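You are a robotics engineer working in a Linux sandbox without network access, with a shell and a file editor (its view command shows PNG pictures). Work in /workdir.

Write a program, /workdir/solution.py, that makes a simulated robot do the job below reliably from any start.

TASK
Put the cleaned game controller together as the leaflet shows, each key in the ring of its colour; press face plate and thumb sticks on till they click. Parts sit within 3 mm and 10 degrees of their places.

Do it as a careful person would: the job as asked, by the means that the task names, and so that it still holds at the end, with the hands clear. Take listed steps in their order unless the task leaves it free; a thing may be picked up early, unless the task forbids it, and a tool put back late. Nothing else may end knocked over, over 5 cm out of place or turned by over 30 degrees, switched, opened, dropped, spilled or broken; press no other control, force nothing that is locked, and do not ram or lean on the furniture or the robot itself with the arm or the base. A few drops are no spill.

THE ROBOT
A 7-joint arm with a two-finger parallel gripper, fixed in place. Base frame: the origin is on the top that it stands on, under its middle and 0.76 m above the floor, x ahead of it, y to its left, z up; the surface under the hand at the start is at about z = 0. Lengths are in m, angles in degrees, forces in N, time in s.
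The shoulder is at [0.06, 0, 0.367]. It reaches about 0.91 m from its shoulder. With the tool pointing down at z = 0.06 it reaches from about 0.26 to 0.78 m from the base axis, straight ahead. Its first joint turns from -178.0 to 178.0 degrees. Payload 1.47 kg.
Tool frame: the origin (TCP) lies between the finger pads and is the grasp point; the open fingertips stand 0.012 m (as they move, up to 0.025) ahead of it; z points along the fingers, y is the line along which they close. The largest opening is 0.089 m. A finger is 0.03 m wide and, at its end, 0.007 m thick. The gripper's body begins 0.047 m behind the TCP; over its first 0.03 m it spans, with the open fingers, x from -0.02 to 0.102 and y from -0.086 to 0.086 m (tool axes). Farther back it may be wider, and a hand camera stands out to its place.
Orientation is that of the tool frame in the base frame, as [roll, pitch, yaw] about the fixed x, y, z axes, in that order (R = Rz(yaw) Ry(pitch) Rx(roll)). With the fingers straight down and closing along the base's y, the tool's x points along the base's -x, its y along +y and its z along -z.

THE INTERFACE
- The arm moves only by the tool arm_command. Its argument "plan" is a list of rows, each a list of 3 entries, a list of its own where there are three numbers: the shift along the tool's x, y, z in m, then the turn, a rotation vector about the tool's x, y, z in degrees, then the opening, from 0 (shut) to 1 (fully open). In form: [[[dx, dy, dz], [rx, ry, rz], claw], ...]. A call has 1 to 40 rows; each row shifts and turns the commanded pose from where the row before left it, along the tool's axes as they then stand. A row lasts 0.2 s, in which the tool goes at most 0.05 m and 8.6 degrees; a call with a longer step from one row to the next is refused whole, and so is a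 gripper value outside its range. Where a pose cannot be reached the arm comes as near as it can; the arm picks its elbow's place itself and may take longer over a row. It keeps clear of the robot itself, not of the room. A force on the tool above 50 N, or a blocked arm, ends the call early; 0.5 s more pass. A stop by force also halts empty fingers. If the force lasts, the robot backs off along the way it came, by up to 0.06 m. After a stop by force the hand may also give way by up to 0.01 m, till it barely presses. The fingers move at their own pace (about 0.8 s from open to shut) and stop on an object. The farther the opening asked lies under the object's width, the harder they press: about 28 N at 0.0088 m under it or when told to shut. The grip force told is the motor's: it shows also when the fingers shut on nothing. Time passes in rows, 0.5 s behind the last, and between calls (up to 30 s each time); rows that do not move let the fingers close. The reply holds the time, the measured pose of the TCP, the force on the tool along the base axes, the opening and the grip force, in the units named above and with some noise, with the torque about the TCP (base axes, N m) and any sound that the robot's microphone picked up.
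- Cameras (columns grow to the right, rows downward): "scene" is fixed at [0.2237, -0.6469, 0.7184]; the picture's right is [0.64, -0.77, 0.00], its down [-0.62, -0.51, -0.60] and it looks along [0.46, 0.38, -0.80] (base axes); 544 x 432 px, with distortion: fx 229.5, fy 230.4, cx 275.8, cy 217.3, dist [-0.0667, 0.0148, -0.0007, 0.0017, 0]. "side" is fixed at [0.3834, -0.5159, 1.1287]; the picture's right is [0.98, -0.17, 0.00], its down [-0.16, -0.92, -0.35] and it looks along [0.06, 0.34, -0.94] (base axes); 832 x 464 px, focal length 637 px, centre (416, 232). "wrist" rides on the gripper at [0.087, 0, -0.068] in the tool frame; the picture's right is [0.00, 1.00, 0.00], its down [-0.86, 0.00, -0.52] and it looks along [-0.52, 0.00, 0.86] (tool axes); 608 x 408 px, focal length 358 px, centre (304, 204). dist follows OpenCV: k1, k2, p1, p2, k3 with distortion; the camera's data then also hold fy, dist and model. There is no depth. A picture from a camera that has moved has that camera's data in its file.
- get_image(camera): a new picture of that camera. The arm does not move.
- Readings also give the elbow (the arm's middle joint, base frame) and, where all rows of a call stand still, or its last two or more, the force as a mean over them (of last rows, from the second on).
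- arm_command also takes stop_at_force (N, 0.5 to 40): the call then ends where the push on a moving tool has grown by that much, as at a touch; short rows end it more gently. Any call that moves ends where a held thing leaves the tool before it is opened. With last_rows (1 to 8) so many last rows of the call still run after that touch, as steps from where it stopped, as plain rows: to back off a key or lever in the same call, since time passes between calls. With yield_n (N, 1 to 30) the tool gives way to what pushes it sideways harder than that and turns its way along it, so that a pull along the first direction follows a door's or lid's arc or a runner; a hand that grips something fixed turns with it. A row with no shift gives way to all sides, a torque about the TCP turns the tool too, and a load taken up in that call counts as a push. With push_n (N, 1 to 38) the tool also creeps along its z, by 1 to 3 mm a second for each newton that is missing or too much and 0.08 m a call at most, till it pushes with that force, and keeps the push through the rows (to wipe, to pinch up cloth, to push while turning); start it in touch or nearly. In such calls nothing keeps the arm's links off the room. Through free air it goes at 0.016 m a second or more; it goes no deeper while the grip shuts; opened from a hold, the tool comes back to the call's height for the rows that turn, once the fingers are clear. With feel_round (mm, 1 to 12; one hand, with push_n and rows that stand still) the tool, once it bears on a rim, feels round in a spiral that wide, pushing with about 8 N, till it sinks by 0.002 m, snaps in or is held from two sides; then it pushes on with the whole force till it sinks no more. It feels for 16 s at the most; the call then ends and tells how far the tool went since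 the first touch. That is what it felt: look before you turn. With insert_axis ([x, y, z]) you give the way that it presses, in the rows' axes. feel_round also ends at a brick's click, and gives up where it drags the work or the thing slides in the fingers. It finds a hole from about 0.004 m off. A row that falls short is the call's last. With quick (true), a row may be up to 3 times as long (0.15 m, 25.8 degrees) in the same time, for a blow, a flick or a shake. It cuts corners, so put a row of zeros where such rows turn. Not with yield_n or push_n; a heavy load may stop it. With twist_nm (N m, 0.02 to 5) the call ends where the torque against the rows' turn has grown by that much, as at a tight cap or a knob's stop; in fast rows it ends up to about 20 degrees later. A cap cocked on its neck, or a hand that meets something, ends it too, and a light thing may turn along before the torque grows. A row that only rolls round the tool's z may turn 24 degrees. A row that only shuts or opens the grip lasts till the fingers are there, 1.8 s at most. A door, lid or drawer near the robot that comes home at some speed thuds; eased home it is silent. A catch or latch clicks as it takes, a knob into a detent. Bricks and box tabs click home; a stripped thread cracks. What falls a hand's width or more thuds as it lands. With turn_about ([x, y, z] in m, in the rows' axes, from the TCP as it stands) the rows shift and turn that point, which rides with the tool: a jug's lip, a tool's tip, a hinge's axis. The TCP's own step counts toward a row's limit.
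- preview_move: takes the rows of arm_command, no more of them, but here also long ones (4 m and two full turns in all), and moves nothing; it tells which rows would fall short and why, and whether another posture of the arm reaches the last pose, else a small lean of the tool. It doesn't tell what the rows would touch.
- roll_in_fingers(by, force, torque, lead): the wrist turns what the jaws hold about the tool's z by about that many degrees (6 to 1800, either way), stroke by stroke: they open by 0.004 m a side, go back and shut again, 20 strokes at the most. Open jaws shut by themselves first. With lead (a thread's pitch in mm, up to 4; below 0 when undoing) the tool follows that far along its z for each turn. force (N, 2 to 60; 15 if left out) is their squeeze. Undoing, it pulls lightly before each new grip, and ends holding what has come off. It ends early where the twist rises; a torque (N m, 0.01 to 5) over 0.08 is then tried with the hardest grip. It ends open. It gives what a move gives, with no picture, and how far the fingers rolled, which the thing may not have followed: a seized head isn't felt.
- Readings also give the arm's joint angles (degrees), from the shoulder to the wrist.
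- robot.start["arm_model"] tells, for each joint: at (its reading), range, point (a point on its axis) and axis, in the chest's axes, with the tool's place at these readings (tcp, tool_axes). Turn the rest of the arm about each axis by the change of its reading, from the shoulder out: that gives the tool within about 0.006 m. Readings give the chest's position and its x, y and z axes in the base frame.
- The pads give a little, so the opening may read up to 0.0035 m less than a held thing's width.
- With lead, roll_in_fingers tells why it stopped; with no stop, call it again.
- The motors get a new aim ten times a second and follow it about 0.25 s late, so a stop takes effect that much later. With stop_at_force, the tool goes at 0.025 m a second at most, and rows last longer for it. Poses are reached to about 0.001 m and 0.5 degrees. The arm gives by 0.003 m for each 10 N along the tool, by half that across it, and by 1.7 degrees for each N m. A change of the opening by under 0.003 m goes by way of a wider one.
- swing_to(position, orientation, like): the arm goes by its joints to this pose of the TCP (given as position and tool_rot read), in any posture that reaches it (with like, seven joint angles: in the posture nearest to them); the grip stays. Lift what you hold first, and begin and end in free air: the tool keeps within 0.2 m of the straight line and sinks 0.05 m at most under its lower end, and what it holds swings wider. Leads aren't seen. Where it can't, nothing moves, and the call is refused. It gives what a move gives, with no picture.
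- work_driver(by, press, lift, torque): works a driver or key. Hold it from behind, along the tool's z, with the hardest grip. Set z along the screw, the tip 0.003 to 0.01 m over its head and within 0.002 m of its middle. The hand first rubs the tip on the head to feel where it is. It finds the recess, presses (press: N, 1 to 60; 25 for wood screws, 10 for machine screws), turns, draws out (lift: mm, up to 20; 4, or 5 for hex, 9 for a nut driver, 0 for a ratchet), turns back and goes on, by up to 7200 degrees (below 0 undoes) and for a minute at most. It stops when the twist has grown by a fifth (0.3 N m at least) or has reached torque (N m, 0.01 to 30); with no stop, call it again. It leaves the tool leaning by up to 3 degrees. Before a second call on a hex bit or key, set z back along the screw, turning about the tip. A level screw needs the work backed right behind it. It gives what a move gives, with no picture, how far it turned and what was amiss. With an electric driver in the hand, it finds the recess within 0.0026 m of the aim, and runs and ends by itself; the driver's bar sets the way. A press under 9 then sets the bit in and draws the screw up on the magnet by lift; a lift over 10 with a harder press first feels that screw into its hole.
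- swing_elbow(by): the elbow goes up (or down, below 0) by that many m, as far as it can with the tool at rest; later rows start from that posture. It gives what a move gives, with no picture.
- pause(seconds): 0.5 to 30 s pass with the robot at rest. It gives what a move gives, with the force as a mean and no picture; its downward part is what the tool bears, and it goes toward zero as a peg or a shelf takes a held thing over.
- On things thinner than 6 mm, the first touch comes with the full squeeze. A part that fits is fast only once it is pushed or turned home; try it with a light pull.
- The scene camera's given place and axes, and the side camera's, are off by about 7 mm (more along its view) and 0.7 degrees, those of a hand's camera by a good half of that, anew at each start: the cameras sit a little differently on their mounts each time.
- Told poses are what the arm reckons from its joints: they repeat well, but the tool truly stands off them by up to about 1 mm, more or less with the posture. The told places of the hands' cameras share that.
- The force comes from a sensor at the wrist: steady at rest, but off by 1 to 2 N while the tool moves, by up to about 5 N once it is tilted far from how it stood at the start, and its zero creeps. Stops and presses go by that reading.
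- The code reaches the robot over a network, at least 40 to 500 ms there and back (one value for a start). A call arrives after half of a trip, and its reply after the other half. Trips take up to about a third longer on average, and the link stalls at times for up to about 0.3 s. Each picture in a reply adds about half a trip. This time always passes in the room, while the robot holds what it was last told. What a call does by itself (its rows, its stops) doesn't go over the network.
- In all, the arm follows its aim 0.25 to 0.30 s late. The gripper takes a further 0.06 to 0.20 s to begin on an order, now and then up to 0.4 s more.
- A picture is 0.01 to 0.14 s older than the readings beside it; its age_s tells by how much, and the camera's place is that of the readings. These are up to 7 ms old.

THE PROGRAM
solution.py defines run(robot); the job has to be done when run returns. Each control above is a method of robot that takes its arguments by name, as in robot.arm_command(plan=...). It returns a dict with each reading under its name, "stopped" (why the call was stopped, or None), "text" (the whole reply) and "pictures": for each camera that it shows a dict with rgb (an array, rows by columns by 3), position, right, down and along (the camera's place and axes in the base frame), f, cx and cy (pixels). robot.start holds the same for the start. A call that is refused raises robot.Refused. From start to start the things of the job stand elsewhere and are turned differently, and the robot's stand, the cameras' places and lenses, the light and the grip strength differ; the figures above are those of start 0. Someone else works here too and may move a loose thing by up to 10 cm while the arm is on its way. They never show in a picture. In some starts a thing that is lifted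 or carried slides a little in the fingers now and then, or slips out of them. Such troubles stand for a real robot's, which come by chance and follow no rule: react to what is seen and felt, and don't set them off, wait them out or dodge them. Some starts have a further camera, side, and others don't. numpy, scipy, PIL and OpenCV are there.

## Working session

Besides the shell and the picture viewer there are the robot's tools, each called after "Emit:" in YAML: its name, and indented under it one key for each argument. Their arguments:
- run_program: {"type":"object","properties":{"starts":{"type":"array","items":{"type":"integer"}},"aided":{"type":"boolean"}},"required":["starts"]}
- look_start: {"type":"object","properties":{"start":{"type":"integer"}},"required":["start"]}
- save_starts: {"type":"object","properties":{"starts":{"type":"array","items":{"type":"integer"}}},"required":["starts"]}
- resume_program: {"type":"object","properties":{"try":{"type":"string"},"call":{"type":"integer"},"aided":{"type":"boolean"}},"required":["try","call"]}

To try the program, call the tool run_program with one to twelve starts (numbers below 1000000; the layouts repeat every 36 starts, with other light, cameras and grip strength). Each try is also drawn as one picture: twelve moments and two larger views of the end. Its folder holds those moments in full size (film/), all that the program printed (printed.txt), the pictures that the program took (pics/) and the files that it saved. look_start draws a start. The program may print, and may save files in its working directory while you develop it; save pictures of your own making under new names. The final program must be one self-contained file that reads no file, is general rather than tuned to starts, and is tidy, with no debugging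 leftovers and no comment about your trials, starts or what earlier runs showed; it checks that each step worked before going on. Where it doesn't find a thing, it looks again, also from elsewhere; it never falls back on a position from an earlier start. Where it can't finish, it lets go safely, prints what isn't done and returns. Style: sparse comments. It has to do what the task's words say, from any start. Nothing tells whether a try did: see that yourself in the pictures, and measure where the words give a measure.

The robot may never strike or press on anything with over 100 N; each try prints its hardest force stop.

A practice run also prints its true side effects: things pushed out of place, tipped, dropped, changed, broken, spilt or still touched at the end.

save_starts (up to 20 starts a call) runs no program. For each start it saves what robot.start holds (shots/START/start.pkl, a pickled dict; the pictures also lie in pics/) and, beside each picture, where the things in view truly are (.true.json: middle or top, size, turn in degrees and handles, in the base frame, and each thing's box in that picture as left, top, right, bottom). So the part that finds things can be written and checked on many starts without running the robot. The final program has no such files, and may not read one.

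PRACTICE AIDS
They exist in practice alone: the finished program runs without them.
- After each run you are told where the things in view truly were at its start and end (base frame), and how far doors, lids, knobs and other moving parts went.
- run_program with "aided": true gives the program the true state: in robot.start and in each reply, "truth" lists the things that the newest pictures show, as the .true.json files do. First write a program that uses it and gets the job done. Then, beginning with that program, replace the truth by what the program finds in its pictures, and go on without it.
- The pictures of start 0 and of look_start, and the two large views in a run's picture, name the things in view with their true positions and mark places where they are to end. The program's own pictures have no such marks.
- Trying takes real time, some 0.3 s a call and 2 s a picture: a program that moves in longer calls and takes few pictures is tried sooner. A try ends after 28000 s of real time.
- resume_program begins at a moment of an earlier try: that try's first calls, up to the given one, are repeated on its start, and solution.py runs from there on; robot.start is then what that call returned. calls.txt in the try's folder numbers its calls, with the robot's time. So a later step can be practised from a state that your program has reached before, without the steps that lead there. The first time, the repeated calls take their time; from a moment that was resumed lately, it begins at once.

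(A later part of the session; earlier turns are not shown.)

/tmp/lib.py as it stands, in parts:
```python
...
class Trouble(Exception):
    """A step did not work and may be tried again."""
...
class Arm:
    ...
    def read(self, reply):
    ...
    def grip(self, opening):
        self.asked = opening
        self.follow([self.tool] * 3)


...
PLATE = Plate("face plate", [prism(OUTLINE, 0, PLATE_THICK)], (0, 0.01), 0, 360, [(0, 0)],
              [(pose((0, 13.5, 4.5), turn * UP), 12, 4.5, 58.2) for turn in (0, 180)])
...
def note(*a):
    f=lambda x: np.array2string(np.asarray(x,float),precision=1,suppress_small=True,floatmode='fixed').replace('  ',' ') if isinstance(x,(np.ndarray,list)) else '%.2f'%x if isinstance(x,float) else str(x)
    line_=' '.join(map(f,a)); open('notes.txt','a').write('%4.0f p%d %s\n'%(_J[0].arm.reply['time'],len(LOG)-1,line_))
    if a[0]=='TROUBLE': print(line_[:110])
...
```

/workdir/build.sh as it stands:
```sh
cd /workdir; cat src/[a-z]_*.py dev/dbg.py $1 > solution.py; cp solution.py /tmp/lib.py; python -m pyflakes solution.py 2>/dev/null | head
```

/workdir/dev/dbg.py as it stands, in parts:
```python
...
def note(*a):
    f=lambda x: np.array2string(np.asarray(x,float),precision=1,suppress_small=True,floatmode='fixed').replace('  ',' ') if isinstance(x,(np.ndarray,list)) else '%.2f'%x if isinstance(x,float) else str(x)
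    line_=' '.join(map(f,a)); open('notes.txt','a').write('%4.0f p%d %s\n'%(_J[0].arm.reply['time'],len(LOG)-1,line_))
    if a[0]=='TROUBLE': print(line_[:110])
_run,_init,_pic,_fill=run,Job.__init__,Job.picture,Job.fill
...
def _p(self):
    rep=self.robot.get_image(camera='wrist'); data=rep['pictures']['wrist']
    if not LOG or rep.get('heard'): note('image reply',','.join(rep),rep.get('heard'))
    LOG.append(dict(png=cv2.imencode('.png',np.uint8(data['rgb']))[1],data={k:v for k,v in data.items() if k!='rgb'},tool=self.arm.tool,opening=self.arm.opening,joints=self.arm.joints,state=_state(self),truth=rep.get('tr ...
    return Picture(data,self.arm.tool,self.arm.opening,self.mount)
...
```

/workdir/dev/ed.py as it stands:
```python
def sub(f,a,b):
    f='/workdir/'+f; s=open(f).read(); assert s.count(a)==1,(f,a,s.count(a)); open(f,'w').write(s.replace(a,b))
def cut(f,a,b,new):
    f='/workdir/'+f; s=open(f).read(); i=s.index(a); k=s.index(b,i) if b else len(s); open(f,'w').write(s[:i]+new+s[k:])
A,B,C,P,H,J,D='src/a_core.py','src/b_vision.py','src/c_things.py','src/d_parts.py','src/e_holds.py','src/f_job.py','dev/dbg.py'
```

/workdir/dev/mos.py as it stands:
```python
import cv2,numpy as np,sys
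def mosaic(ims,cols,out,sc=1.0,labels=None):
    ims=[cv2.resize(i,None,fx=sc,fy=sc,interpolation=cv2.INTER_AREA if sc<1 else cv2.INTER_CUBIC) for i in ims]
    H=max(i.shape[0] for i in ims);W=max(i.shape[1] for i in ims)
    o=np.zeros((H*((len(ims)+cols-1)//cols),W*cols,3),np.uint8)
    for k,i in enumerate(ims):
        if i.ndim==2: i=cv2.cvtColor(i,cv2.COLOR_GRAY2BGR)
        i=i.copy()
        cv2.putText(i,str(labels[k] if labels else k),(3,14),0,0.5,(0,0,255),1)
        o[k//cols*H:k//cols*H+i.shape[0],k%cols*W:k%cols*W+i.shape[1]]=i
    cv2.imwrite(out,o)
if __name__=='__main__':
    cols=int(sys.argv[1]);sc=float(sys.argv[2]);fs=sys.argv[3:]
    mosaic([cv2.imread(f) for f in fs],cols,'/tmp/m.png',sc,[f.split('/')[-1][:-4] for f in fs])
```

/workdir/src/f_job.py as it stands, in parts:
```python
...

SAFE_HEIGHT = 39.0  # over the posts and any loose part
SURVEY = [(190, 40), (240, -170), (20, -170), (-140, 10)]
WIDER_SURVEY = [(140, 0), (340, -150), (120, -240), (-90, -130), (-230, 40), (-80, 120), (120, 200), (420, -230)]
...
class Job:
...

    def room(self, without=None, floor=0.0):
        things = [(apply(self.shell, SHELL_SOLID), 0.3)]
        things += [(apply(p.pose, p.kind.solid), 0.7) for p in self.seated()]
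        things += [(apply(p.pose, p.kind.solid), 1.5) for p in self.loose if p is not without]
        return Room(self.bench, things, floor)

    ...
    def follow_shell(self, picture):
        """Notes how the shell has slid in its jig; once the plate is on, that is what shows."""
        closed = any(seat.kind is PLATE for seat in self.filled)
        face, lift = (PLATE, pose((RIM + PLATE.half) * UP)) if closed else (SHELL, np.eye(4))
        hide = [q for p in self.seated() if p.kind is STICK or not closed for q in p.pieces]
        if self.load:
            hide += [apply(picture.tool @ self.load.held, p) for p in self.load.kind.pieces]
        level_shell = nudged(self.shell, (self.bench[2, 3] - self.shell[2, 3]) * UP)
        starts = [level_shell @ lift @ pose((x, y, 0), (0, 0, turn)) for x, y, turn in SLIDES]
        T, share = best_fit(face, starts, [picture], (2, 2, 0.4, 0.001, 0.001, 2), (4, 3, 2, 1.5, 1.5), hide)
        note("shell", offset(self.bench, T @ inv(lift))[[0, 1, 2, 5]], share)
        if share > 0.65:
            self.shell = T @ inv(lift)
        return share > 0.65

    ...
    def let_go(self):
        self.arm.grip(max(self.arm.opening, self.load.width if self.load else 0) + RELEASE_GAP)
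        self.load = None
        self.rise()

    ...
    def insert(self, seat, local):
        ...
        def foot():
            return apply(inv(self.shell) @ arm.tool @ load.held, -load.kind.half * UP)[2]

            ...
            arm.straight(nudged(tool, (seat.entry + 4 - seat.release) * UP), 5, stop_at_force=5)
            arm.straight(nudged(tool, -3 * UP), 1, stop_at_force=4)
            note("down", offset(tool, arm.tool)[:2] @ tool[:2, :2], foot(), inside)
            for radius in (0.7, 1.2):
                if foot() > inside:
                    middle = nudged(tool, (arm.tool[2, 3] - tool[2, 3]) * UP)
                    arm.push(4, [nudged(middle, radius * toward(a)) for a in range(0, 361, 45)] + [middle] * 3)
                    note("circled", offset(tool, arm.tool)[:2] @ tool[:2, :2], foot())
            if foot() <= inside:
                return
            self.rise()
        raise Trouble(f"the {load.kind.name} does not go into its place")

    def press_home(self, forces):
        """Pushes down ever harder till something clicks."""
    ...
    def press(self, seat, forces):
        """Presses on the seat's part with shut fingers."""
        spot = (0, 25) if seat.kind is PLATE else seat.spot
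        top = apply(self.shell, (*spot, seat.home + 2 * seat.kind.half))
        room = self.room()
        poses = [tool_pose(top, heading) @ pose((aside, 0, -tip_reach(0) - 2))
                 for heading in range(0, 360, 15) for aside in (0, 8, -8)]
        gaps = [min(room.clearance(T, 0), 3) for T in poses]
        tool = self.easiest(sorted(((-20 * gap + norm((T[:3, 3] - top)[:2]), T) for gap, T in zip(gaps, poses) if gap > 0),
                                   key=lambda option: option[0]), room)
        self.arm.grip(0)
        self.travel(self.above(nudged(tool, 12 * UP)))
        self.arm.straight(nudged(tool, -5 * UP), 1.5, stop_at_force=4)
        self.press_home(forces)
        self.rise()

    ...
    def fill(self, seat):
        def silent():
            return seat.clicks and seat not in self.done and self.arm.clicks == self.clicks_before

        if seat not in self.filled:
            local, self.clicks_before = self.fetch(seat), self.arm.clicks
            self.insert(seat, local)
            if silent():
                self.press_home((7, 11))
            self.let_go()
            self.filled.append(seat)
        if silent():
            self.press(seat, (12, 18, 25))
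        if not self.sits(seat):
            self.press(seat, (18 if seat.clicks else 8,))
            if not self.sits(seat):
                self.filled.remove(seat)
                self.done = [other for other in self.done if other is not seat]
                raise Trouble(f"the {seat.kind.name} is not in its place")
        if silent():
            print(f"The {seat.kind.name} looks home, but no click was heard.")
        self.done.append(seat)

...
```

```bash
cd /workdir; cut -c1-200 runs/029_start10/notes.txt | head -190
```

```text
   4 p-1 image reply stopped,text,taken,pictures None
  28 p6 rings [3.0 2.7 1.3 2.5]
  32 p7 plate [-128.9 129.5  5.2  0.1  -0.1  0.1] 0.99
  68 p13 found battery [235.9 -17.8  6.2] 0.02 0.87
  68 p13 hold [-6.2 0.0 27.0] -16.00 35.80 10.09
  80 p14 hover [0.2 0.2 0.5] 0.84 0.86
  86 p14 gripped 26.70 [1.5 0.4 2.0]
  86 p14 TROUBLE the fingers missed the battery
  98 p16 found battery [248.3  7.4  6.8] 0.02 0.87
  98 p16 hold [ 0.2 -0.0 28.0] -16.00 35.80 9.66
 114 p17 hover [-0.5 -0.2 -0.0] 0.84 0.84
 120 p17 gripped 36.00 [-0.9 0.0 -0.4]
 131 p18 in hand [ 0.5 -0.1 1.1] 0.91
 131 p18 shell [-0.4 0.0 0.1 -0.0] 0.90
 137 p18 down [-0.2 -0.1] 6.21 8.50
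 145 p19 shell [ 0.1 0.3 -0.0 0.1] 0.96
 145 p19 sits battery [-0.6 -0.4 0.1] 0.91 0.09
 151 p21 found motor [ 192.7 -159.0  0.7] 0.02 0.78
 151 p21 hold [-0.0 0.0 26.3] 0.00 16 25.88
 168 p22 hover [ 0.3 0.1 -0.0] 0.83 0.71
 174 p22 gripped 15.50 [ 0.3 0.0 -0.0]
 179 p23 in hand [ 0.2 -0.1 0.8] 0.93
 179 p23 shell [ 0.2 -0.2 -0.1 0.2] 0.93
 184 p23 down [ 0.3 -0.2] 10.25 12.50
 190 p24 shell [-0.1 0.2 0.2 0.2] 0.94
 190 p24 sits motor [-0.1 0.2 -0.1] 0.75 0.08
 198 p26 found motor [ 131.6 -143.2  0.6] 0.07 0.75
 198 p26 hold [-0.0 0.0 26.3] 0.00 16 25.88
 213 p27 hover [ 0.3 -0.1 0.0] 0.87 0.71
 220 p27 gripped 15.80 [-0.8 -0.1 -0.4]
 224 p28 in hand [ 0.1 -0.1 0.9] 0.82
 224 p28 shell [-0.7 -0.1 0.1 0.1] 0.95
 229 p28 down [-0.4 -0.1] 10.74 12.50
 236 p29 shell [-0.1 0.0 0.1 0.2] 0.94
 236 p29 sits motor [-0.1 0.1 0.1] 0.72 0.07
 251 p31 found cross key [234.4 68.2  9.6] 0.09 0.66
 251 p31 hold [-10.3 -0.0 29.7] -16.00 25 11.02
 270 p32 hover [ 0.1 0.2 -0.4] 0.82 0.62
 276 p32 gripped 25.70 [0.4 0.1 0.5]
 284 p33 in hand [-0.7 -0.1 0.9] 0.75
 284 p33 shell [ 0.5 -0.1 0.1 0.1] 0.90
 289 p33 down [-0.3 -0.3] 15.99 14.10
 292 p33 circled [-0.5 0.6] 11.59
 299 p34 shell [ 0.1 -0.7 0.1 0.8] 0.93
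 299 p34 sits cross key [0.6 0.3 0.3] 0.59 0.00
 307 p36 found blue key [203.1 24.1 10.7] 0.03 0.64
 307 p36 hold [-0.0 0.0 22.2] 0.00 10.80 7.41
 322 p37 hover [-0.0 0.5 0.0] 0.85 0.62
 328 p37 gripped 10.90 [ 0.8 1.1 -0.9]
 335 p38 in hand [0.8 0.0 2.1] 0.80
 335 p38 shell [-0.1 -0.4 0.2 0.8] 0.91
 340 p38 down [ 0.1 -0.3] 11.67 14.20
 346 p39 shell [ 0.0 -0.5 0.1 0.8] 0.87
 346 p39 sits blue key [-0.1 0.3 0.0] 0.82 0.11
 351 p41 found red key [ 266.6 -119.7  -0.8] 90.00 0.82
 351 p41 restage red key 90.00 0.00 [-10.9  0.0 25.3] 15.84 [ 30.0 -94.0 10.3] 24.15 24.15
 363 p42 hover [ 0.1 -0.4 -0.0] 0.77 0.72
 369 p42 gripped 10.90 [ 0.2 -0.1 -0.3]
 397 p44 found red key [ 27.9 -92.6 11.0] 0.07 0.91
 397 p44 hold [-0.0 0.0 23.2] 0.00 10.80 8.47
 417 p45 hover [ 0.2 -0.8 0.0] 0.72 0.90
 423 p45 gripped 10.90 [-0.6 0.6 -1.8]
 428 p46 in hand [ 0.1 -0.1 2.3] 0.83
 428 p46 shell [-0.1 -0.6 -0.1 0.9] 0.93
 433 p46 down [-0.5 0.4] 12.90 14.20
 440 p47 shell [-0.9 -0.1 0.2 0.8] 0.91
 440 p47 sits red key [-0.7 0.5 -0.0] 0.72 0.05
 446 p49 found yellow key [205.5 111.4 10.7] 0.01 0.89
 446 p49 hold [-10.5  0.0 23.2] 0.00 10.80 10.04
 464 p50 hover [-0.7 -1.1 -0.0] 0.86 0.89
 470 p50 gripped 10.90 [ 0.1 0.2 -0.7]
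 479 p51 in hand [ 1.5 -2.7 0.0] 0.87
 479 p51 TROUBLE the yellow key has slid in the fingers
 499 p53 found yellow key [ -0.2 -70.1 10.9] 0.04 0.87
 499 p53 hold [10.5 0.0 23.2] 0.00 10.80 10.04
 530 p54 hover [-0.6 -1.4 -0.0] 0.68 0.84
 536 p54 gripped 10.90 [ 0.2 0.6 -1.3]
 543 p55 in hand [1.7 0.2 2.4] 0.81
 543 p55 shell [-0.4 -0.1 0.3 0.8] 0.90
 549 p55 down [-0.1 0.4] 12.27 14.20
 555 p56 shell [-0.8 0.3 0.1 1.0] 0.92
 555 p56 sits yellow key [-0.1 0.4 0.1] 0.73 0.04
 561 p58 found green key [197.9 -83.4 10.8] 0.03 0.79
 561 p58 hold [-10.5  0.0 23.2] 0.00 10.80 10.04
 582 p59 hover [-0.4 -0.8 0.0] 0.85 0.81
 588 p59 gripped 10.90 [ 0.2 -0.1 -0.7]
 594 p60 in hand [ 2.4 -2.5 -0.6] 0.94
 594 p60 TROUBLE the green key has slid in the fingers
 613 p62 found green key [ 0.0 -65.0 10.6] 0.05 0.83
 613 p62 hold [-10.5  0.0 23.2] 0.00 10.80 10.04
 644 p63 hover [ 0.7 -1.1 0.0] 0.68 0.81
 650 p63 gripped 10.90 [-0.5 0.5 -0.8]
 654 p64 in hand [ 0.2 -0.1 3.2] 0.91
 654 p64 shell [-0.6 0.1 0.4 1.2] 0.91
 660 p64 down [ 0.3 -0.4] 11.95 14.20
 667 p65 shell [-0.9 0.1 0.1 1.0] 0.88
 667 p65 sits green key [0.5 0.4 0.0] 0.83 0.01
 668 p66 shell [-0.0 0.1 0.5 1.0] 0.95
 668 p66 sits battery [-0.6 -0.4 -0.1] 0.89 0.12
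 668 p66 sits motor [ 0.1 -0.3 -0.0] 0.64 0.06
 668 p66 sits motor [-0.5 0.1 -0.0] 0.70 0.05
 668 p66 sits cross key [ 0.2 -0.2 0.1] 0.46 0.06
 668 p66 sits blue key [ 0.4 0.2 -0.0] 0.71 0.07
 668 p66 sits red key [ 0.2 0.5 -0.1] 0.63 0.05
 668 p66 sits yellow key [ 0.2 0.3 -0.0] 0.69 0.04
 668 p66 sits green key [ 0.6 0.1 -0.1] 0.65 0.01
 671 p67 plate [-128.7 129.2  5.1  0.2  -0.1  0.0] 0.99
 671 p67 found face plate [-182.4  0.4  5.1] 0.25 0.99
 671 p67 hold [ -0.0 -13.5 18.3] 0.00 58.20 5.16
 683 p68 hover [0.3 0.1 0.0] 0.98 0.88
 690 p68 gripped 58.70 [ 0.4 0.4 -0.4]
 694 p69 in hand [0.2 0.1 0.0] 0.91
 694 p69 shell [-0.5 0.3 -0.0 0.9] 0.89
 702 p69 down [-0.5 -1.0] 18.81 24.50
 708 p70 shell [-0.8 -0.8 0.6 0.7] 0.92
 708 p70 sits face plate [-0.0 0.0 0.0] 0.82 0.01
 724 p72 found thumb stick [239.8 105.1 12.1] 0.13 0.72
 724 p72 hold [ 2.2 0.0 29.1] -16.00 18.80 10.76
 744 p73 hover [ 2.0 -1.0 0.0] 0.89 0.78
 750 p73 gripped 18.80 [ 0.4 -0.0 -0.4]
 757 p74 in hand [ 2.5 -2.6 0.1] 0.83
 757 p74 TROUBLE the thumb stick has slid in the fingers
 778 p76 found thumb stick [ -1.0 -68.6 12.7] 0.06 0.71
 778 p76 hold [ 0.0 0.0 27.4] 0.00 18.80 8.33
 787 p77 hover [0.1 0.1 0.0] 0.81 0.66
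 793 p77 gripped 18.80 [ 0.1 0.0 -0.7]
 798 p78 in hand [-0.2 -0.2 -0.3] 0.80
 798 p78 shell [-0.6 -1.0 0.5 0.8] 0.87
 803 p78 down [-0.3 0.5] 23.78 27.50
 806 p78 push 7 67.50 None [-2.2 0.8 6.8]
 808 p78 push 11 63.10 snap [-2.9 -0.6 7.9]
 815 p79 shell [-0.4 -0.9 0.7 0.6] 0.82
 815 p79 sits thumb stick [ 0.1 -0.1 -0.0] 0.66 0.07
 820 p81 found thumb stick [134.8 66.4 12.3] 0.05 0.77
 820 p81 hold [ 0.0 0.0 25.4] 0.00 18.80 8.33
 826 p82 hover [-0.3 -0.1 0.0] 0.85 0.77
 832 p82 gripped 18.80 [ 0.9 -0.2 -0.1]
 837 p83 in hand [-1.1 -0.5 0.1] 0.76
 837 p83 shell [ 0.0 -1.8 0.8 0.6] 0.87
 841 p83 down [ 0.7 -0.2] 29.17 27.50
 844 p83 circled [-0.8 -0.4] 24.38
 847 p83 push 7 65.20 None [-2.8 1.0 7.5]
 850 p83 push 11 64.20 None [-3.0 1.8 11.3]
 862 p83 push 12 80.10 None [-0.6 1.9 10.5]
 864 p83 push 18 75.20 snap [-0.8 1.1 14.6]
 869 p84 shell [ 1.8 -1.4 -0.4 0.9] 0.09
 869 p84 sits thumb stick [ 0.0 0.2 -0.3] -0.05 0.08
 872 p85 shell [-1.1 -4.2 -0.2 1.6] 0.13
 872 p85 sits thumb stick [0.1 0.9 0.0] -0.03 0.05
 875 p86 shell [-2.3 -3.1 -0.3 -1.1] 0.17
 875 p86 sits thumb stick [0.3 0.3 0.2] 0.04 0.08
 884 p86 push 18 80.20 None [-3.0 -0.8 16.7]
 889 p87 shell [-1.4 -3.3 -0.4 -0.7] 0.18
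 889 p87 sits thumb stick [-0.9 -0.0 -0.0] 0.05 0.02
 891 p88 shell [-1.1 -5.0 -0.2 -0.6] 0.20
 891 p88 sits thumb stick [-0.3 0.5 0.0] -0.03 0.01
 894 p89 shell [-1.5 -4.2 0.1 2.3] 0.11
 894 p89 sits thumb stick [-0.2 -0.0 -0.2] -0.07 0.05
 894 p89 TROUBLE the thumb stick is not in its place
 964 p102 TROUBLE no thumb stick is in sight
1028 p115 TROUBLE no thumb stick is in sight
1105 p128 TROUBLE no thumb stick is in sight
1184 p141 TROUBLE no thumb stick is in sight
1259 p154 TROUBLE no thumb stick is in sight
1323 p167 TROUBLE no thumb stick is in sight
1408 p182 TROUBLE no thumb stick is in sight
```

View /workdir/runs/029_start10/film.png

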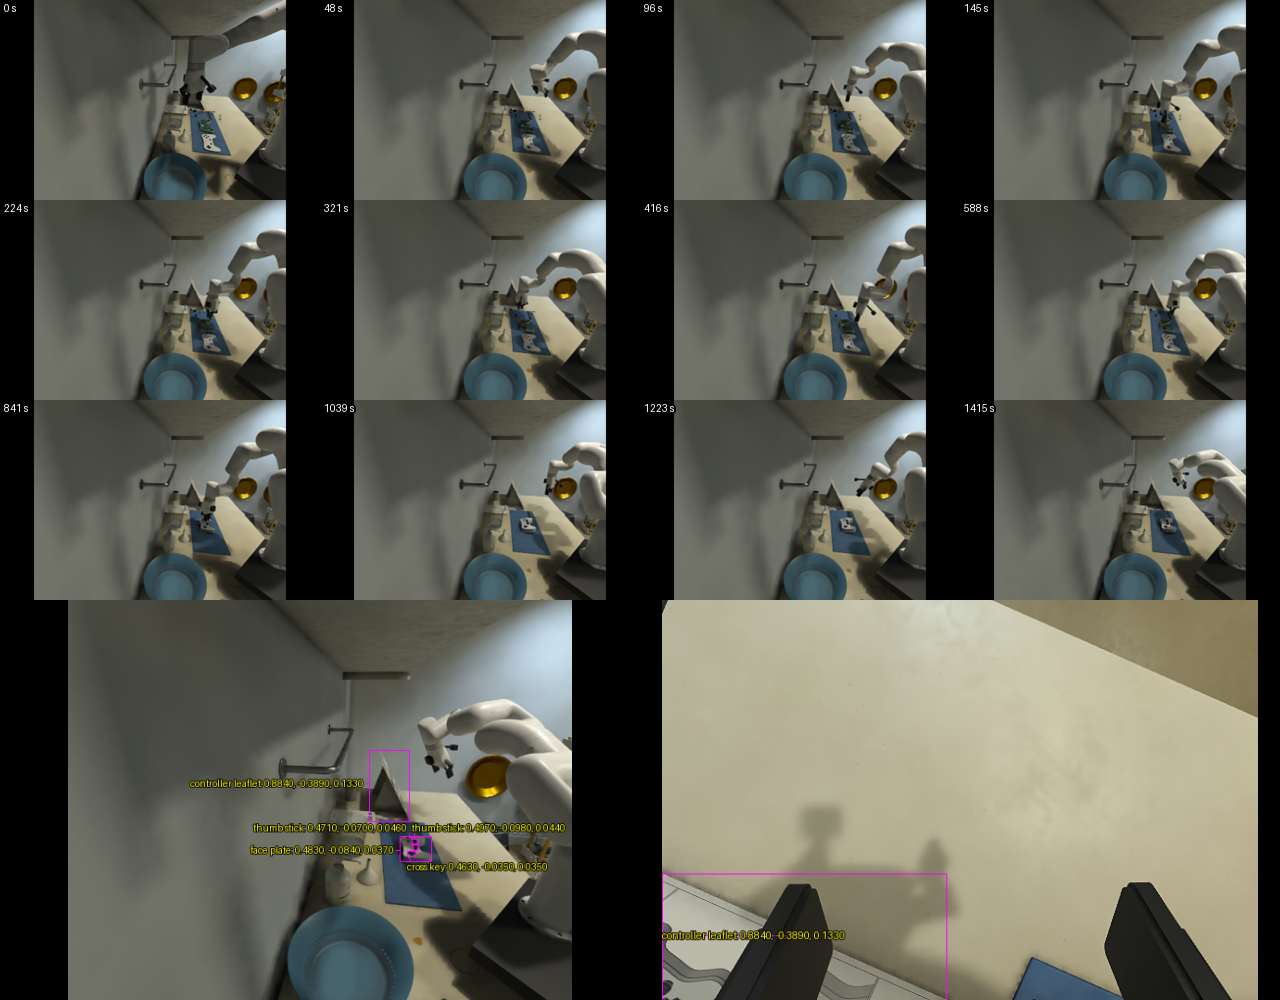

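```bash
cd /workdir; awk '$1>796 && $1<870' runs/029_start10/moves.txt; awk '$1>78 && $1<90' runs/029_start10/moves.txt; python dev/lg.py 3 0.85 029_start10:83,84,85,86,14,16
```

```text
 797.7 [-19.3  -1.7  81.6] t0 w18.8 F[ 0.6 -0.5  0.7]  
 799.4 [-18.4  -2.8  74.8] t0 w18.8 F[ 0.8 -0.1  0.4]  
 802.8 [-19.2  -2.5  63.2] t0 w18.8 F[-0.1 -0.4 -1.1]  stopped in row 13: the force on the tool changed b
 805.6 [-18.   -2.1  61. ] t0 w18.8 F[-2.1 -1.   6.8]  
 808.4 [-18.   -2.   56.6] t1 w18.8 F[-1.6 -2.5  7.9] snap 
 810.4 [-18.   -2.   56.5] t1 w24.4 F[0.5 0.1 0.3]  
 812.0 [-18.7  -2.   67. ] t1 w24.4 F[ 0.7 -0.1  0.1]  
 813.1 [-28.6   0.6  82.9] t0 w24.4 F[ 0.5 -0.2  0.3]  
 815.3 [-28.5   0.7  82.6] t0 w88.8 F[ 0.5 -0.1  0.5]  
 817.6 [115.6  75.1  74.1] t10 w88.8 F[ 0.6 -0.2  0. ]  
 819.7 [129.6  75.8  69. ] t-5 w88.8 F[ 0.2 -0.2  0.7]  
 824.9 [128.9  75.6  69.3] t-5 w28.7 F[ 0.4 -0.1  0.4]  
 826.2 [134.2  66.5  67.2] t0 w28.7 F[ 0.6 -0.4  0.7]  
 830.3 [135.4  66.6  37.6] t0 w28.7 F[ 0.6 -0.1  0.6]  
 832.0 [135.3  66.7  37.5] t0 w18.8 F[ 0.5 -0.5  0.4]  
 834.2 [134.6  66.2  80.3] t0 w18.8 F[ 0.7 -0.3  0.5]  
 836.7 [19.8 -2.2 80.9] t-0 w18.8 F[ 0.7 -0.1  0.5]  
 838.4 [21.2  0.2 72.2] t-0 w18.8 F[ 0.5 -0.4  0.6]  
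 840.9 [21.9 -0.6 67.2] t0 w18.8 F[ 0.6 -0.2  1.2]  stopped in row 9: the force on the tool changed by
 844.1 [20.4 -1.2 62.4] t-0 w18.8 F[-2.4 -0.   3.2]  
 846.9 [20.9 -0.7 58.7] t-0 w18.8 F[-2.7 -1.3  7.5]  
 849.6 [21.6 -0.5 57.7] t0 w18.8 F[-3.4 -0.8 11.3]  
 851.6 [21.6 -0.6 57.6] t-0 w24.4 F[ 0.5 -0.4  0.4]  
 853.2 [21.  -0.9 67. ] t-0 w24.4 F[ 0.7 -0.1 -0.1]  
 855.2 [21.  -1.  66.7] t-0 w17.5 F[ 0.9 -0.5  0. ]  
 856.2 [19.7 -1.7 80.8] t-0 w17.5 F[ 0.6 -0.4 -1.5]  
 858.7 [20.8 -1.1 74.7] t-0 w17.5 F[0.7 1.4 0. ]  stopped in row 9: the force on the tool changed by
 861.5 [21.3  0.4 73.6] t0 w17.5 F[-1.8  0.9 10.5]  
 864.3 [22.5  1.2 68.7] t0 w17.5 F[-1.3  0.2 14.6] snap 
 865.9 [20.2 -2.2 73.6] t0 w17.5 F[ 0.7  0.1 -1.6]  
 867.0 [12.9 -8.2 83.5] t-0 w17.5 F[ 0.8 -0.3 -1.9]  
 869.2 [12.9 -8.4 83.5] t-0 w88.8 F[1.1 0.4 0. ]  
  79.5 [234.6 -18.4  68.7] t16 w46.5 F[ 0.5 -0.1  0. ]  
  83.8 [234.6 -18.   34.2] t16 w46.5 F[-0.6 -0.2  1.3]  
  85.7 [235.1 -16.7  35.8] t16 w26.7 F[-0.2  1.1  3.2]  
  87.3 [235.4 -18.8  35.1] t16 w31.7 F[ 0.6 -0.8  3. ]  
  89.2 [233.9 -17.9  69.3] t16 w31.7 F[0.1 0.  0. ]  
```

View /tmp/m.png

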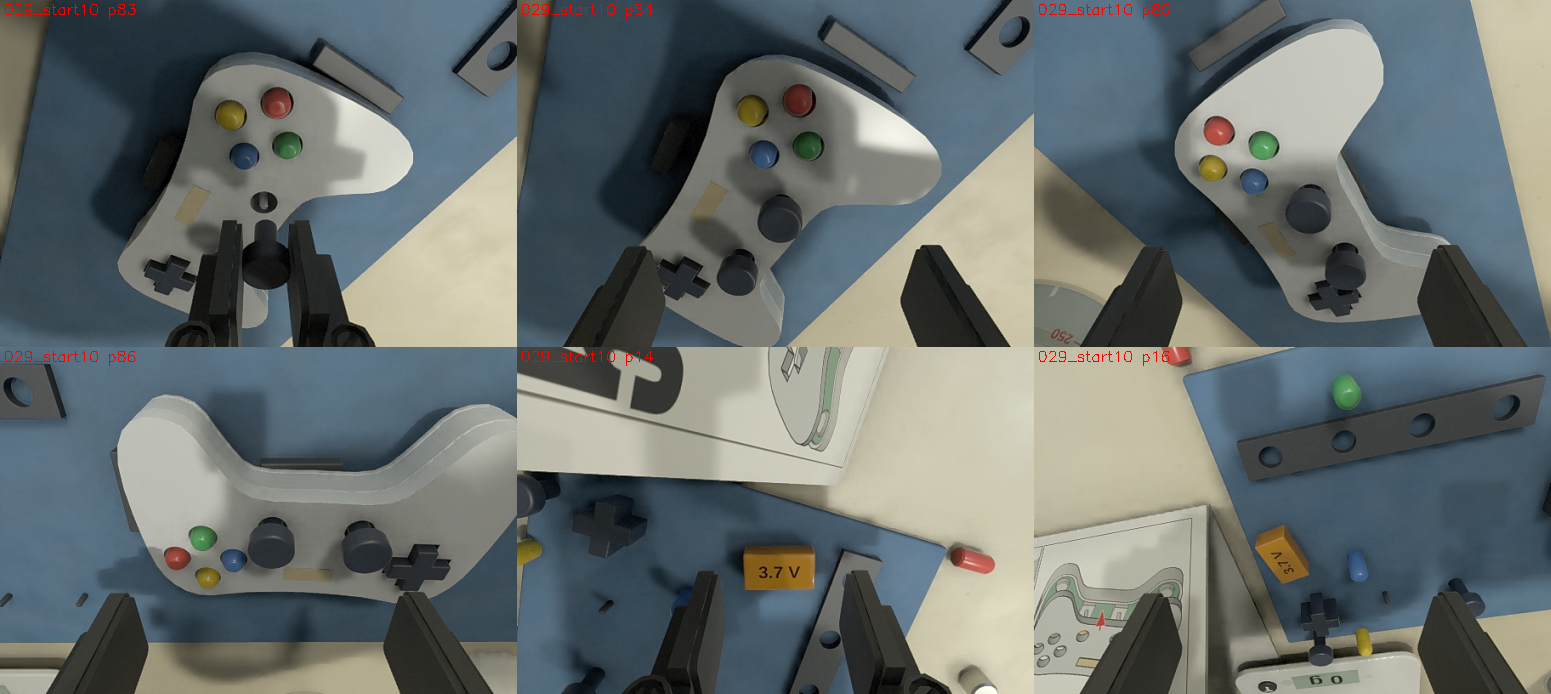

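```bash
cd /workdir/dev; python - <<'E'
from ed import *
sub(J,'''SAFE_HEIGHT = 39.0  # over the posts and any loose part
''','')
sub(J,'''    def room(self, without=None, floor=0.0):''','''    def closed(self):
        return any(seat.kind is PLATE for seat in self.filled)

    def safe_height(self):
        """The height that clears any loose part, and the posts or the sticks on them."""
        return 57.0 if self.closed() else 39.0

    def room(self, without=None, floor=0.0):''')
s=open('/workdir/'+J).read().replace('SAFE_HEIGHT','self.safe_height()'); open('/workdir/'+J,'w').write(s)
sub(J,'''        closed = any(seat.kind is PLATE for seat in self.filled)
        face''','''        closed = self.closed()
        face''')
sub(J,'''        self.arm.grip(0)
''','''        self.arm.grip(0)
        if self.arm.opening > 3:
            raise Trouble("something is between the fingers")
''')
sub(J,'''            if foot() <= inside:
                return''','''            if foot() <= inside or arm.clicks > self.clicks_before:
                return''')
sub(J,'''            if silent():
                self.press_home((7, 11))
            self.let_go()
            self.filled.append(seat)
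''','''            self.filled.append(seat)
            if silent():
                with contextlib.suppress(Trouble):
                    self.press_home((7, 11, 15))
            self.let_go()
''')
sub(J,"self.press(seat, (12, 18, 25))","self.press(seat, (15, 20, 25))")
sub(D,"    if not LOG or rep.get('heard'): note('image reply',','.join(rep),rep.get('heard'))\n","    if 'heard' in rep['text']: note('image reply',rep['text'][:200])\n")
sub(D,"    if a[0]=='TROUBLE': print(line_[:110])","    if a[0]=='TROUBLE': print(line_[8:70])")
E
sh ../build.sh; grep -n "safe_height" ../src/f_job.py
```

```text
76:    def safe_height(self):
92:        return nudged(tool, max(0, self.safe_height() + 10 - apply(tool, corners(boxes))[:, 2].min()) * UP)
99:        room = self.room(floor=self.safe_height())
134:        room = self.room(floor=self.safe_height())
```

Emit:
run_program:
  starts: [12,19,22,23,26,29]

```text
start 12: the program ran to its end; ended at 762 s after 322 calls; force stops 0; side effects: none; picture: runs/030_start12/film.png
truly, at the start (base frame, m): rumble motor middle [0.396, -0.307, 0.007], turned 85.0 degrees; rumble motor middle [0.211, -0.204, 0.007], turned 77.0 degrees; orange battery middle [0.259, -0.263, 0.007], turned -38.0 degrees; yellow push key middle [0.481, -0.274, 0.01], turned 125.0 degrees; red push key middle [0.273, -0.182, 0.01], turned 85.0 degrees; green push key middle [0.556, -0.078, 0.016], turned 73.0 degrees; blue push key middle [0.425, -0.256, 0.006], turned -48.0 degrees; cross key middle [0.533, -0.182, 0.016], turned -169.0 degrees; face plate middle [0.212, 0.164, 0.011], turned -132.0 degrees; thumb stick middle [0.497, -0.146, 0.018], turned -59.0 degrees; thumb stick middle [0.526, -0.297, 0.012], turned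 62.0 degrees; right bench drawer middle [0.451, -0.383, -0.127], slid to 0.0 (shut 0.0, open 0.31)
truly, at the end (base frame, m): 
truly, parts that move: right bench drawer slides from 0 (shut) to 310 (open) mm: 0 at the start, 0 to 0 on the way, 0 at the end; kitchen scale tare button slides from 0 (shut) to 2 (open) mm: -0 at the start, -0 to -0 on the way, -0 at the end
the red key has slid in the fingers
the fingers missed the face plate
the fingers missed the face plate
the fingers missed the face plate
the fingers missed the face plate
the fingers missed the face plate
the fingers missed the face plate
the fingers missed the face plate
the fingers missed the face plate
Stopped: the fingers missed the face plate. Not in place: face plate, thumb stick, thumb stick.
filled 8 clicks 0 cpu 138

start 19: the program ran to its end; ended at 686 s after 218 calls; force stops 0; side effects: none; picture: runs/030_start19/film.png
truly, at the start (base frame, m): rumble motor middle [0.57, -0.139, 0.013], turned -24.0 degrees; rumble motor middle [0.643, -0.158, 0.013], turned 120.0 degrees; orange battery middle [0.481, -0.299, 0.011], turned 97.0 degrees; yellow push key middle [0.503, -0.197, 0.016], turned -131.0 degrees; red push key middle [0.335, -0.245, 0.01], turned -136.0 degrees; green push key middle [0.393, -0.342, 0.01], turned -112.0 degrees; blue push key middle [0.355, 0.1, 0.016], turned 3.0 degrees; cross key middle [0.556, -0.201, 0.016], turned -11.0 degrees; face plate middle [0.256, 0.082, 0.011], turned -45.0 degrees; thumb stick middle [0.527, -0.095, 0.018], turned -45.0 degrees; thumb stick middle [0.612, -0.117, 0.018], turned -40.0 degrees; measuring jug middle [0.552, 0.127, 0.073], turned -35.0 degrees; controller shell middle [0.384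, -0.047, 0.022], turned -45.0 degrees; blue work mat middle [0.389, -0.042, 0.008], turned -45.0 degrees; kitchen scale middle [0.732, -0.046, 0.009], turned -45.0 degrees; kitchen scale tare button middle [0.71, -0.146, 0.019], slid to -0.0 (shut 0.0, open 0.002)
truly, at the end (base frame, m): rumble motor middle [0.321, -0.023, 0.017], turned -18.0 degrees; rumble motor middle [0.643, -0.158, 0.013], turned 120.0 degrees; orange battery middle [0.403, -0.028, 0.017], turned 136.0 degrees; yellow push key middle [0.503, -0.197, 0.016], turned -131.0 degrees; red push key middle [0.335, -0.245, 0.01], turned -136.0 degrees; green push key middle [0.393, -0.342, 0.01], turned -112.0 degrees; blue push key middle [0.355, 0.1, 0.016], turned 3.0 degrees; cross key middle [0.556, -0.201, 0.016], turned -11.0 degrees; face plate middle [0.256, 0.082, 0.011], turned -45.0 degrees; thumb stick middle [0.527, -0.095, 0.018], turned -45.0 degrees; thumb stick middle [0.445, 0.012, 0.018], turned 65.0 degrees; kitchen scale tare button middle [0.71, -0.146, 0.019], slid to -0.0 (shut 0.0, open 0.002); kitchen scale middle [0.732, -0.046, 0.009], turned -45.0 degrees; controller shell middle [0.385, -0.046, 0.022], turned -45.0 degrees; measuring jug middle [0.552, 0.127, 0.073], turned -35.0 degrees; blue work mat middle [0.389, -0.042, 0.008], turned -45.0 degrees
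truly, parts that move: kitchen scale tare button slides from 0 (shut) to 2 (open) mm: -0 at the start, -0 to -0 on the way, -0 at the end
the battery has slid in the fingers
the fingers cannot get at the motor
the fingers cannot get at the motor
the fingers cannot get at the motor
the fingers cannot get at the motor
the fingers cannot get at the motor
the fingers cannot get at the motor
the fingers cannot get at the motor
the fingers cannot get at the motor
Stopped: the fingers cannot get at the motor. Not in place: motor, cross key, blue key, red key, yellow key, green key, face plate, thumb stick, thumb stick.
filled 2 clicks 0 cpu 486

start 22: the program ran to its end; ended at 712 s after 347 calls; force stops 0; side effects: none; picture: runs/030_start22/film.png
truly, at the start (base frame, m): 
truly, at the end (base frame, m): 
truly, parts that move: right bench drawer slides from 0 (shut) to 310 (open) mm: 0 at the start, 0 to 0 on the way, 0 at the end; kitchen scale tare button slides from 0 (shut) to 2 (open) mm: -0 at the start, -0 to -0 on the way, -0 at the end
the yellow key has slid in the fingers
the yellow key has slid in the fingers
filled 11 clicks 3 cpu 166

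start 23: the program ran to its end; ended at 882 s after 419 calls; force stops 0; side effects: none; picture: runs/030_start23/film.png
truly, at the start (base frame, m): 
truly, at the end (base frame, m): 
truly, parts that move: kitchen scale tare button slides from 0 (shut) to 2 (open) mm: -0 at the start, -0 to -0 on the way, -0 at the end
no clear way for the hand
the red key has slid in the fingers
the red key has slid in the fingers
the red key has slid in the fingers
the red key has slid in the fingers
the red key has slid in the fingers
filled 11 clicks 3 cpu 236

start 26: the program ran to its end; ended at 853 s after 366 calls; force stops 0; side effects: none; picture: runs/030_start26/film.png
truly, at the start (base frame, m): rumble motor middle [0.607, -0.253, 0.013], turned 62.0 degrees; rumble motor middle [0.627, -0.228, 0.013], turned 116.0 degrees; orange battery middle [0.661, -0.244, 0.013], turned 45.0 degrees; yellow push key middle [0.704, -0.218, 0.016], turned 56.0 degrees; red push key middle [0.413, -0.337, 0.01], turned 17.0 degrees; green push key middle [0.434, -0.28, 0.01], turned 99.0 degrees; blue push key middle [0.525, -0.391, 0.01], turned -61.0 degrees; cross key middle [0.641, -0.33, 0.013], turned 105.0 degrees; face plate middle [0.362, 0.047, 0.011], turned -45.0 degrees; thumb stick middle [0.738, -0.17, 0.018], turned 41.0 degrees; thumb stick middle [0.668, -0.166, 0.018], turned -45.0 degrees; controller shell middle [0.491, -0.082, 0.022], turned -45.0 degrees; blue work mat middle [0.495, -0.078, 0.008], turned -45.0 degrees
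truly, at the end (base frame, m): 
truly, parts that move: kitchen scale tare button slides from 0 (shut) to 2 (open) mm: -0 at the start, -0 to -0 on the way, -0 at the end; left bench drawer slides from 0 (shut) to 310 (open) mm: 0 at the start, 0 to 0 on the way, 0 at the end
the battery has slid in the fingers
the motor is no longer where it was seen
filled 11 clicks 3 cpu 245

start 29: the program ran to its end; ended at 997 s after 447 calls; force stops 0; side effects: none; picture: runs/030_start29/film.png
truly, at the start (base frame, m): rumble motor middle [0.451, -0.325, 0.013], turned -116.0 degrees; rumble motor middle [0.377, -0.41, 0.007], turned 103.0 degrees; orange battery middle [0.555, -0.279, 0.013], turned 45.0 degrees; yellow push key middle [0.429, -0.364, 0.01], turned -71.0 degrees; red push key middle [0.587, -0.196, 0.016], turned 93.0 degrees; green push key middle [0.539, -0.471, 0.01], turned -94.0 degrees; blue push key middle [0.284, -0.307, 0.01], turned 28.0 degrees; cross key middle [0.599, -0.235, 0.016], turned -45.0 degrees; face plate middle [0.256, 0.011, 0.011], turned -45.0 degrees; thumb stick middle [0.508, -0.271, 0.018], turned -45.0 degrees; thumb stick middle [0.493, -0.368, 0.018], turned -112.0 degrees; controller shell middle [0.384, -0.118, 0.022], turned -45.0 degrees; blue work mat middle [0.389, -0.113, 0.008], turned -45.0 degrees; measuring jug middle [0.552, 0.057, 0.073], turned -35.0 degrees; kitchen scale tare button middle [0.71, -0.216, 0.019], slid to -0.0 (shut 0.0, open 0.002)
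truly, at the end (base frame, m): 
truly, parts that move: kitchen scale tare button slides from 0 (shut) to 2 (open) mm: -0 at the start, -0 to -0 on the way, -0 at the end; right bench drawer slides from 0 (shut) to 310 (open) mm: 0 at the start, 0 to 0 on the way, 0 at the end; left bench drawer slides from 0 (shut) to 310 (open) mm: 0 at the start, 0 to 0 on the way, 0 at the end
the battery has slid in the fingers
the battery has slid in the fingers
the held thing left the tool; the commanded pose is now the me
the red key has slid in the fingers
the red key has slid in the fingers
the red key has slid in the fingers
the red key has slid in the fingers
the thumb stick has slid in the fingers
the thumb stick has slid in the fingers
filled 11 clicks 3 cpu 263
```

```bash
cd /workdir; grep -n -A14 "found face plate" runs/030_start12/notes.txt | head -24; awk '$1>575 && $1<615' runs/030_start12/moves.txt; echo; tail -n +14 runs/030_start19/notes.txt | head -30; echo; grep -B9 -A1 "red key has slid" runs/030_start23/notes.txt | grep -v "shell\|sits"; grep -B6 -A3 "no clear way" runs/030_start23/notes.txt
```

```text
98: 571 p60 found face plate [-221.0  26.4  5.3] 0.16 0.99
99- 571 p60 hold [ -6.0 -13.5 21.3] -8.00 58.20 8.03
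100- 579 p61 hover [ 0.0 0.7 -0.1] 0.93 0.88
101- 585 p61 gripped 59.70 [ 0.8 0.5 -1.8]
102- 585 p61 TROUBLE the fingers missed the face plate
103- 595 p62 plate [-137.7 175.2  5.3  -0.1  -0.1 -87.0] 0.98
104: 595 p62 found face plate [-221.3  26.1  5.3] 0.11 0.98
105- 595 p62 hold [ -6.0 -13.5 21.3] -8.00 58.20 8.03
106- 603 p63 hover [ 0.4 0.6 -0.1] 0.97 0.88
107- 610 p63 gripped 59.70 [ 0.3 0.4 -0.8]
108- 610 p63 TROUBLE the fingers missed the face plate
109- 620 p64 plate [-137.9 175.2  5.3  -0.1  -0.1 -86.9] 0.99
110: 620 p64 found face plate [-221.5  26.0  5.3] 0.12 0.99
111- 620 p64 hold [ -6.0 -13.5 21.3] -8.00 58.20 8.03
112- 627 p65 hover [ 0.0 0.7 -0.0] 0.95 0.88
113- 634 p65 gripped 59.70 [ 0.7 -0.1 -1.3]
114- 634 p65 TROUBLE the fingers missed the face plate
115- 643 p66 plate [-137.9 175.1  5.1  -0.1  -0.1 -86.9] 0.99
116: 643 p66 found face plate [-221.3  25.9  5.1] 0.14 0.99
117- 643 p66 hold [ -6.0 -13.5 21.3] -8.00 58.20 8.03
118- 651 p67 hover [ 0.1 0.7 -0.0] 0.98 0.88
119- 658 p67 gripped 59.70 [ 0.4 0.4 -1.0]
120- 658 p67 TROUBLE the fingers missed the face plate
121- 668 p68 plate [-137.8 175.2  5.2  -0.1  -0.1 -86.8] 0.99
 578.8 [-207.9   35.7   64.3] t-8 w68.7 F[ 0.1 -0.1 -0.1]  
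 583.3 [-208.6   37.4   24.8] t-8 w68.7 F[ 0.2  0.4 -0.1]  
 585.1 [-208.3   37.4   23.8] t-8 w59.7 F[0.1 0.1 0.5]  
 587.2 [-208.3   37.4   23.8] t-8 w64.4 F[ 0.  -0.1  0.1]  
 589.5 [-208.3   36.7   65.5] t-8 w64.4 F[0.4 0.1 0.2]  
 593.5 [-163.6    6.4  140.7] t25 w64.4 F[-0.1  0.5  0.8]  
 595.4 [-163.6    6.4  140.6] t25 w88.7 F[0.1 0.9 0.7]  
 599.4 [-163.6    6.4  140.6] t25 w67.9 F[0.2 0.4 0.8]  
 603.4 [-208.2   35.8   64.2] t-8 w67.9 F[0.1 0.4 0. ]  
 607.8 [-208.5   37.    24.6] t-8 w67.9 F[ 0.6 -0.1  0.4]  
 609.7 [-208.5   36.9   24.7] t-8 w59.7 F[ 0.6 -0.1  0.5]  
 611.5 [-208.5   36.9   24.7] t-8 w65.3 F[ 0.5 -0.1  0.4]  
 613.7 [-208.5   35.7   64.9] t-8 w65.3 F[ 0.2 -0.2 -0.1]  

 160 p20 hold [-2.0 0.0 28.0] 0.00 35.80 10.21
 170 p21 hover [0.1 0.3 0.0] 0.95 0.90
 176 p21 gripped 36.00 [-0.3 -0.3 -0.4]
 179 p22 in hand [ 0.8 -0.4 3.3] 0.92
 179 p22 shell [ 0.1 -0.0 0.0 0.0] 0.94
 183 p22 down [ 0.3 -0.4] 11.84 8.50
 186 p22 circled [-0.7 0.3] 4.96
 193 p23 shell [ 0.8 1.1 -0.0 0.5] 0.96
 193 p23 sits battery [-0.1 0.1 -0.2] 0.92 0.00
 198 p25 found motor [196.2 65.6  7.3] 0.03 0.62
 198 p25 hold [-0.0 0.0 26.3] 0.00 16 25.88
 221 p26 hover [-0.3 0.5 -0.0] 0.78 0.55
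 227 p26 gripped 15.80 [ 0.1 -0.2 -0.3]
 232 p27 in hand [-0.0 0.1 0.5] 0.85
 232 p27 shell [0.5 1.0 0.2 0.3] 0.95
 236 p27 down [-0.2 0.0] 10.50 12.50
 243 p28 shell [0.9 1.2 0.0 0.5] 0.96
 243 p28 sits motor [ 0.1 -0.3 0.0] 0.64 0.09
 257 p30 found motor [261.7 104.2  6.7] 0.04 0.66
 257 p30 restage thumb stick 0.04 0.00 [-13.9  0.0 27.6] 11.06 [ 0.0 85.0 12.4] 14.18 14.18
 298 p31 hover [ 0.2 -0.5 0.0] 0.90 0.72
 304 p31 gripped 18.80 [-0.4 -0.3 0.2]
 308 p31 refused [ 2.1 22.0 -2.1 132.8 -9.1 16.9 58.2] [ 2.9  2.9  2.4 165.1 10.4 -13.2 -5.3] False
 335 p33 found motor [261.9 104.2  7.1] 0.09 0.68
 335 p33 TROUBLE the fingers cannot get at the motor
 380 p35 found motor [261.8 103.7  6.8] 0.09 0.68
 380 p35 TROUBLE the fingers cannot get at the motor
 424 p37 found motor [261.9 103.6  6.0] 0.06 0.66
 424 p37 TROUBLE the fingers cannot get at the motor
 469 p39 found motor [262.0 104.0  6.5] 0.11 0.68

 378 p46 down [-0.1 0.0] 16.55 14.20
 381 p46 circled [ 0.1 -0.1] 11.87
 394 p49 found red key [ 166.3 -258.5  4.0] 0.03 0.84
 394 p49 hold [-0.0 0.0 23.2] 0.00 10.80 8.47
 406 p50 hover [0.1 0.4 0.0] 0.87 0.86
 412 p50 gripped 10.90 [ 0.5 0.2 -1.5]
 416 p51 in hand [ 2.3 -2.6 -0.5] 0.79
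 416 p51 TROUBLE the red key has slid in the fingers
 433 p53 found red key [ -1.6 -68.9 10.7] 0.03 0.88
 433 p53 hold [-0.0 0.0 23.2] 0.00 10.80 8.47
 453 p54 hover [ 0.2 -0.2 -0.0] 0.73 0.88
 459 p54 gripped 10.90 [ 0.4 -0.2 -0.7]
 464 p55 in hand [ 1.7 -2.7 -0.8] 0.86
 464 p55 TROUBLE the red key has slid in the fingers
 480 p57 found red key [ -1.5 -69.1 10.4] 0.01 0.88
 480 p57 hold [-0.0 0.0 23.2] 0.00 10.80 8.47
 498 p58 hover [-0.1 0.4 -0.0] 0.83 0.89
 503 p58 gripped 10.90 [ 0.3 -0.4 -0.4]
 506 p59 in hand [ 2.3 -2.6 -1.0] 0.90
 506 p59 TROUBLE the red key has slid in the fingers
 522 p61 found red key [ -1.9 -68.7 10.6] 0.02 0.89
 522 p61 hold [-0.0 0.0 23.2] 0.00 10.80 8.47
 541 p62 hover [ 0.0 -0.2 -0.0] 0.70 0.89
 547 p62 gripped 10.90 [ 0.7 0.1 -0.5]
 552 p63 in hand [ 2.2 -2.6 -0.6] 0.77
 552 p63 TROUBLE the red key has slid in the fingers
 568 p65 found red key [ -2.2 -68.7 10.7] 0.03 0.90
 568 p65 hold [-0.0 0.0 23.2] 0.00 10.80 8.47
 587 p66 hover [-0.2 0.3 -0.0] 0.72 0.89
 593 p66 gripped 10.90 [-0.2 -0.1 -0.8]
 597 p67 in hand [ 2.7 -2.5 -1.2] 0.83
 597 p67 TROUBLE the red key has slid in the fingers
 613 p69 found red key [ -2.4 -68.9 10.4] 0.01 0.88
 289 p39 no route [-28.5 13.6  1.3 147.3 14.3 18.1 94.4] [-125.0  70.5  55.1 139.2  1.9  29.3 -122.3] False
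 289 p39 no route [-28.5 13.6  1.3 147.3 14.3 18.1 94.4] [-125.0  70.5  55.1 139.2  1.9  29.3 -122.3] True
 289 p39 no route [-28.5 13.6  1.3 147.3 14.3 18.1 94.4] [-121.4  65.9  54.1 139.0  12.8  30.0 -130.3] False
 289 p39 no route [-28.5 13.6  1.3 147.3 14.3 18.1 94.4] [-121.4  65.9  54.1 139.0  12.8  30.0 -130.3] True
 289 p39 no route [-28.5 13.6  1.3 147.3 14.3 18.1 94.4] [-129.9  77.5  55.9 138.9 -14.5  30.2 -110.3] False
 289 p39 no route [-28.5 13.6  1.3 147.3 14.3 18.1 94.4] [-129.9  77.5  55.9 138.9 -14.5  30.2 -110.3] True
 289 p39 TROUBLE no clear way for the hand
 301 p41 found blue key [ 0.9 -68.0  6.2] 90.04 0.84
 301 p41 restage blue key 90.04 0.00 [-10.9  0.0 23.3] 11.83 [ 80.0 -94.0 10.3] 22.20 22.20
 314 p42 hover [-0.4 -0.5 0.0] 0.63 0.80
```

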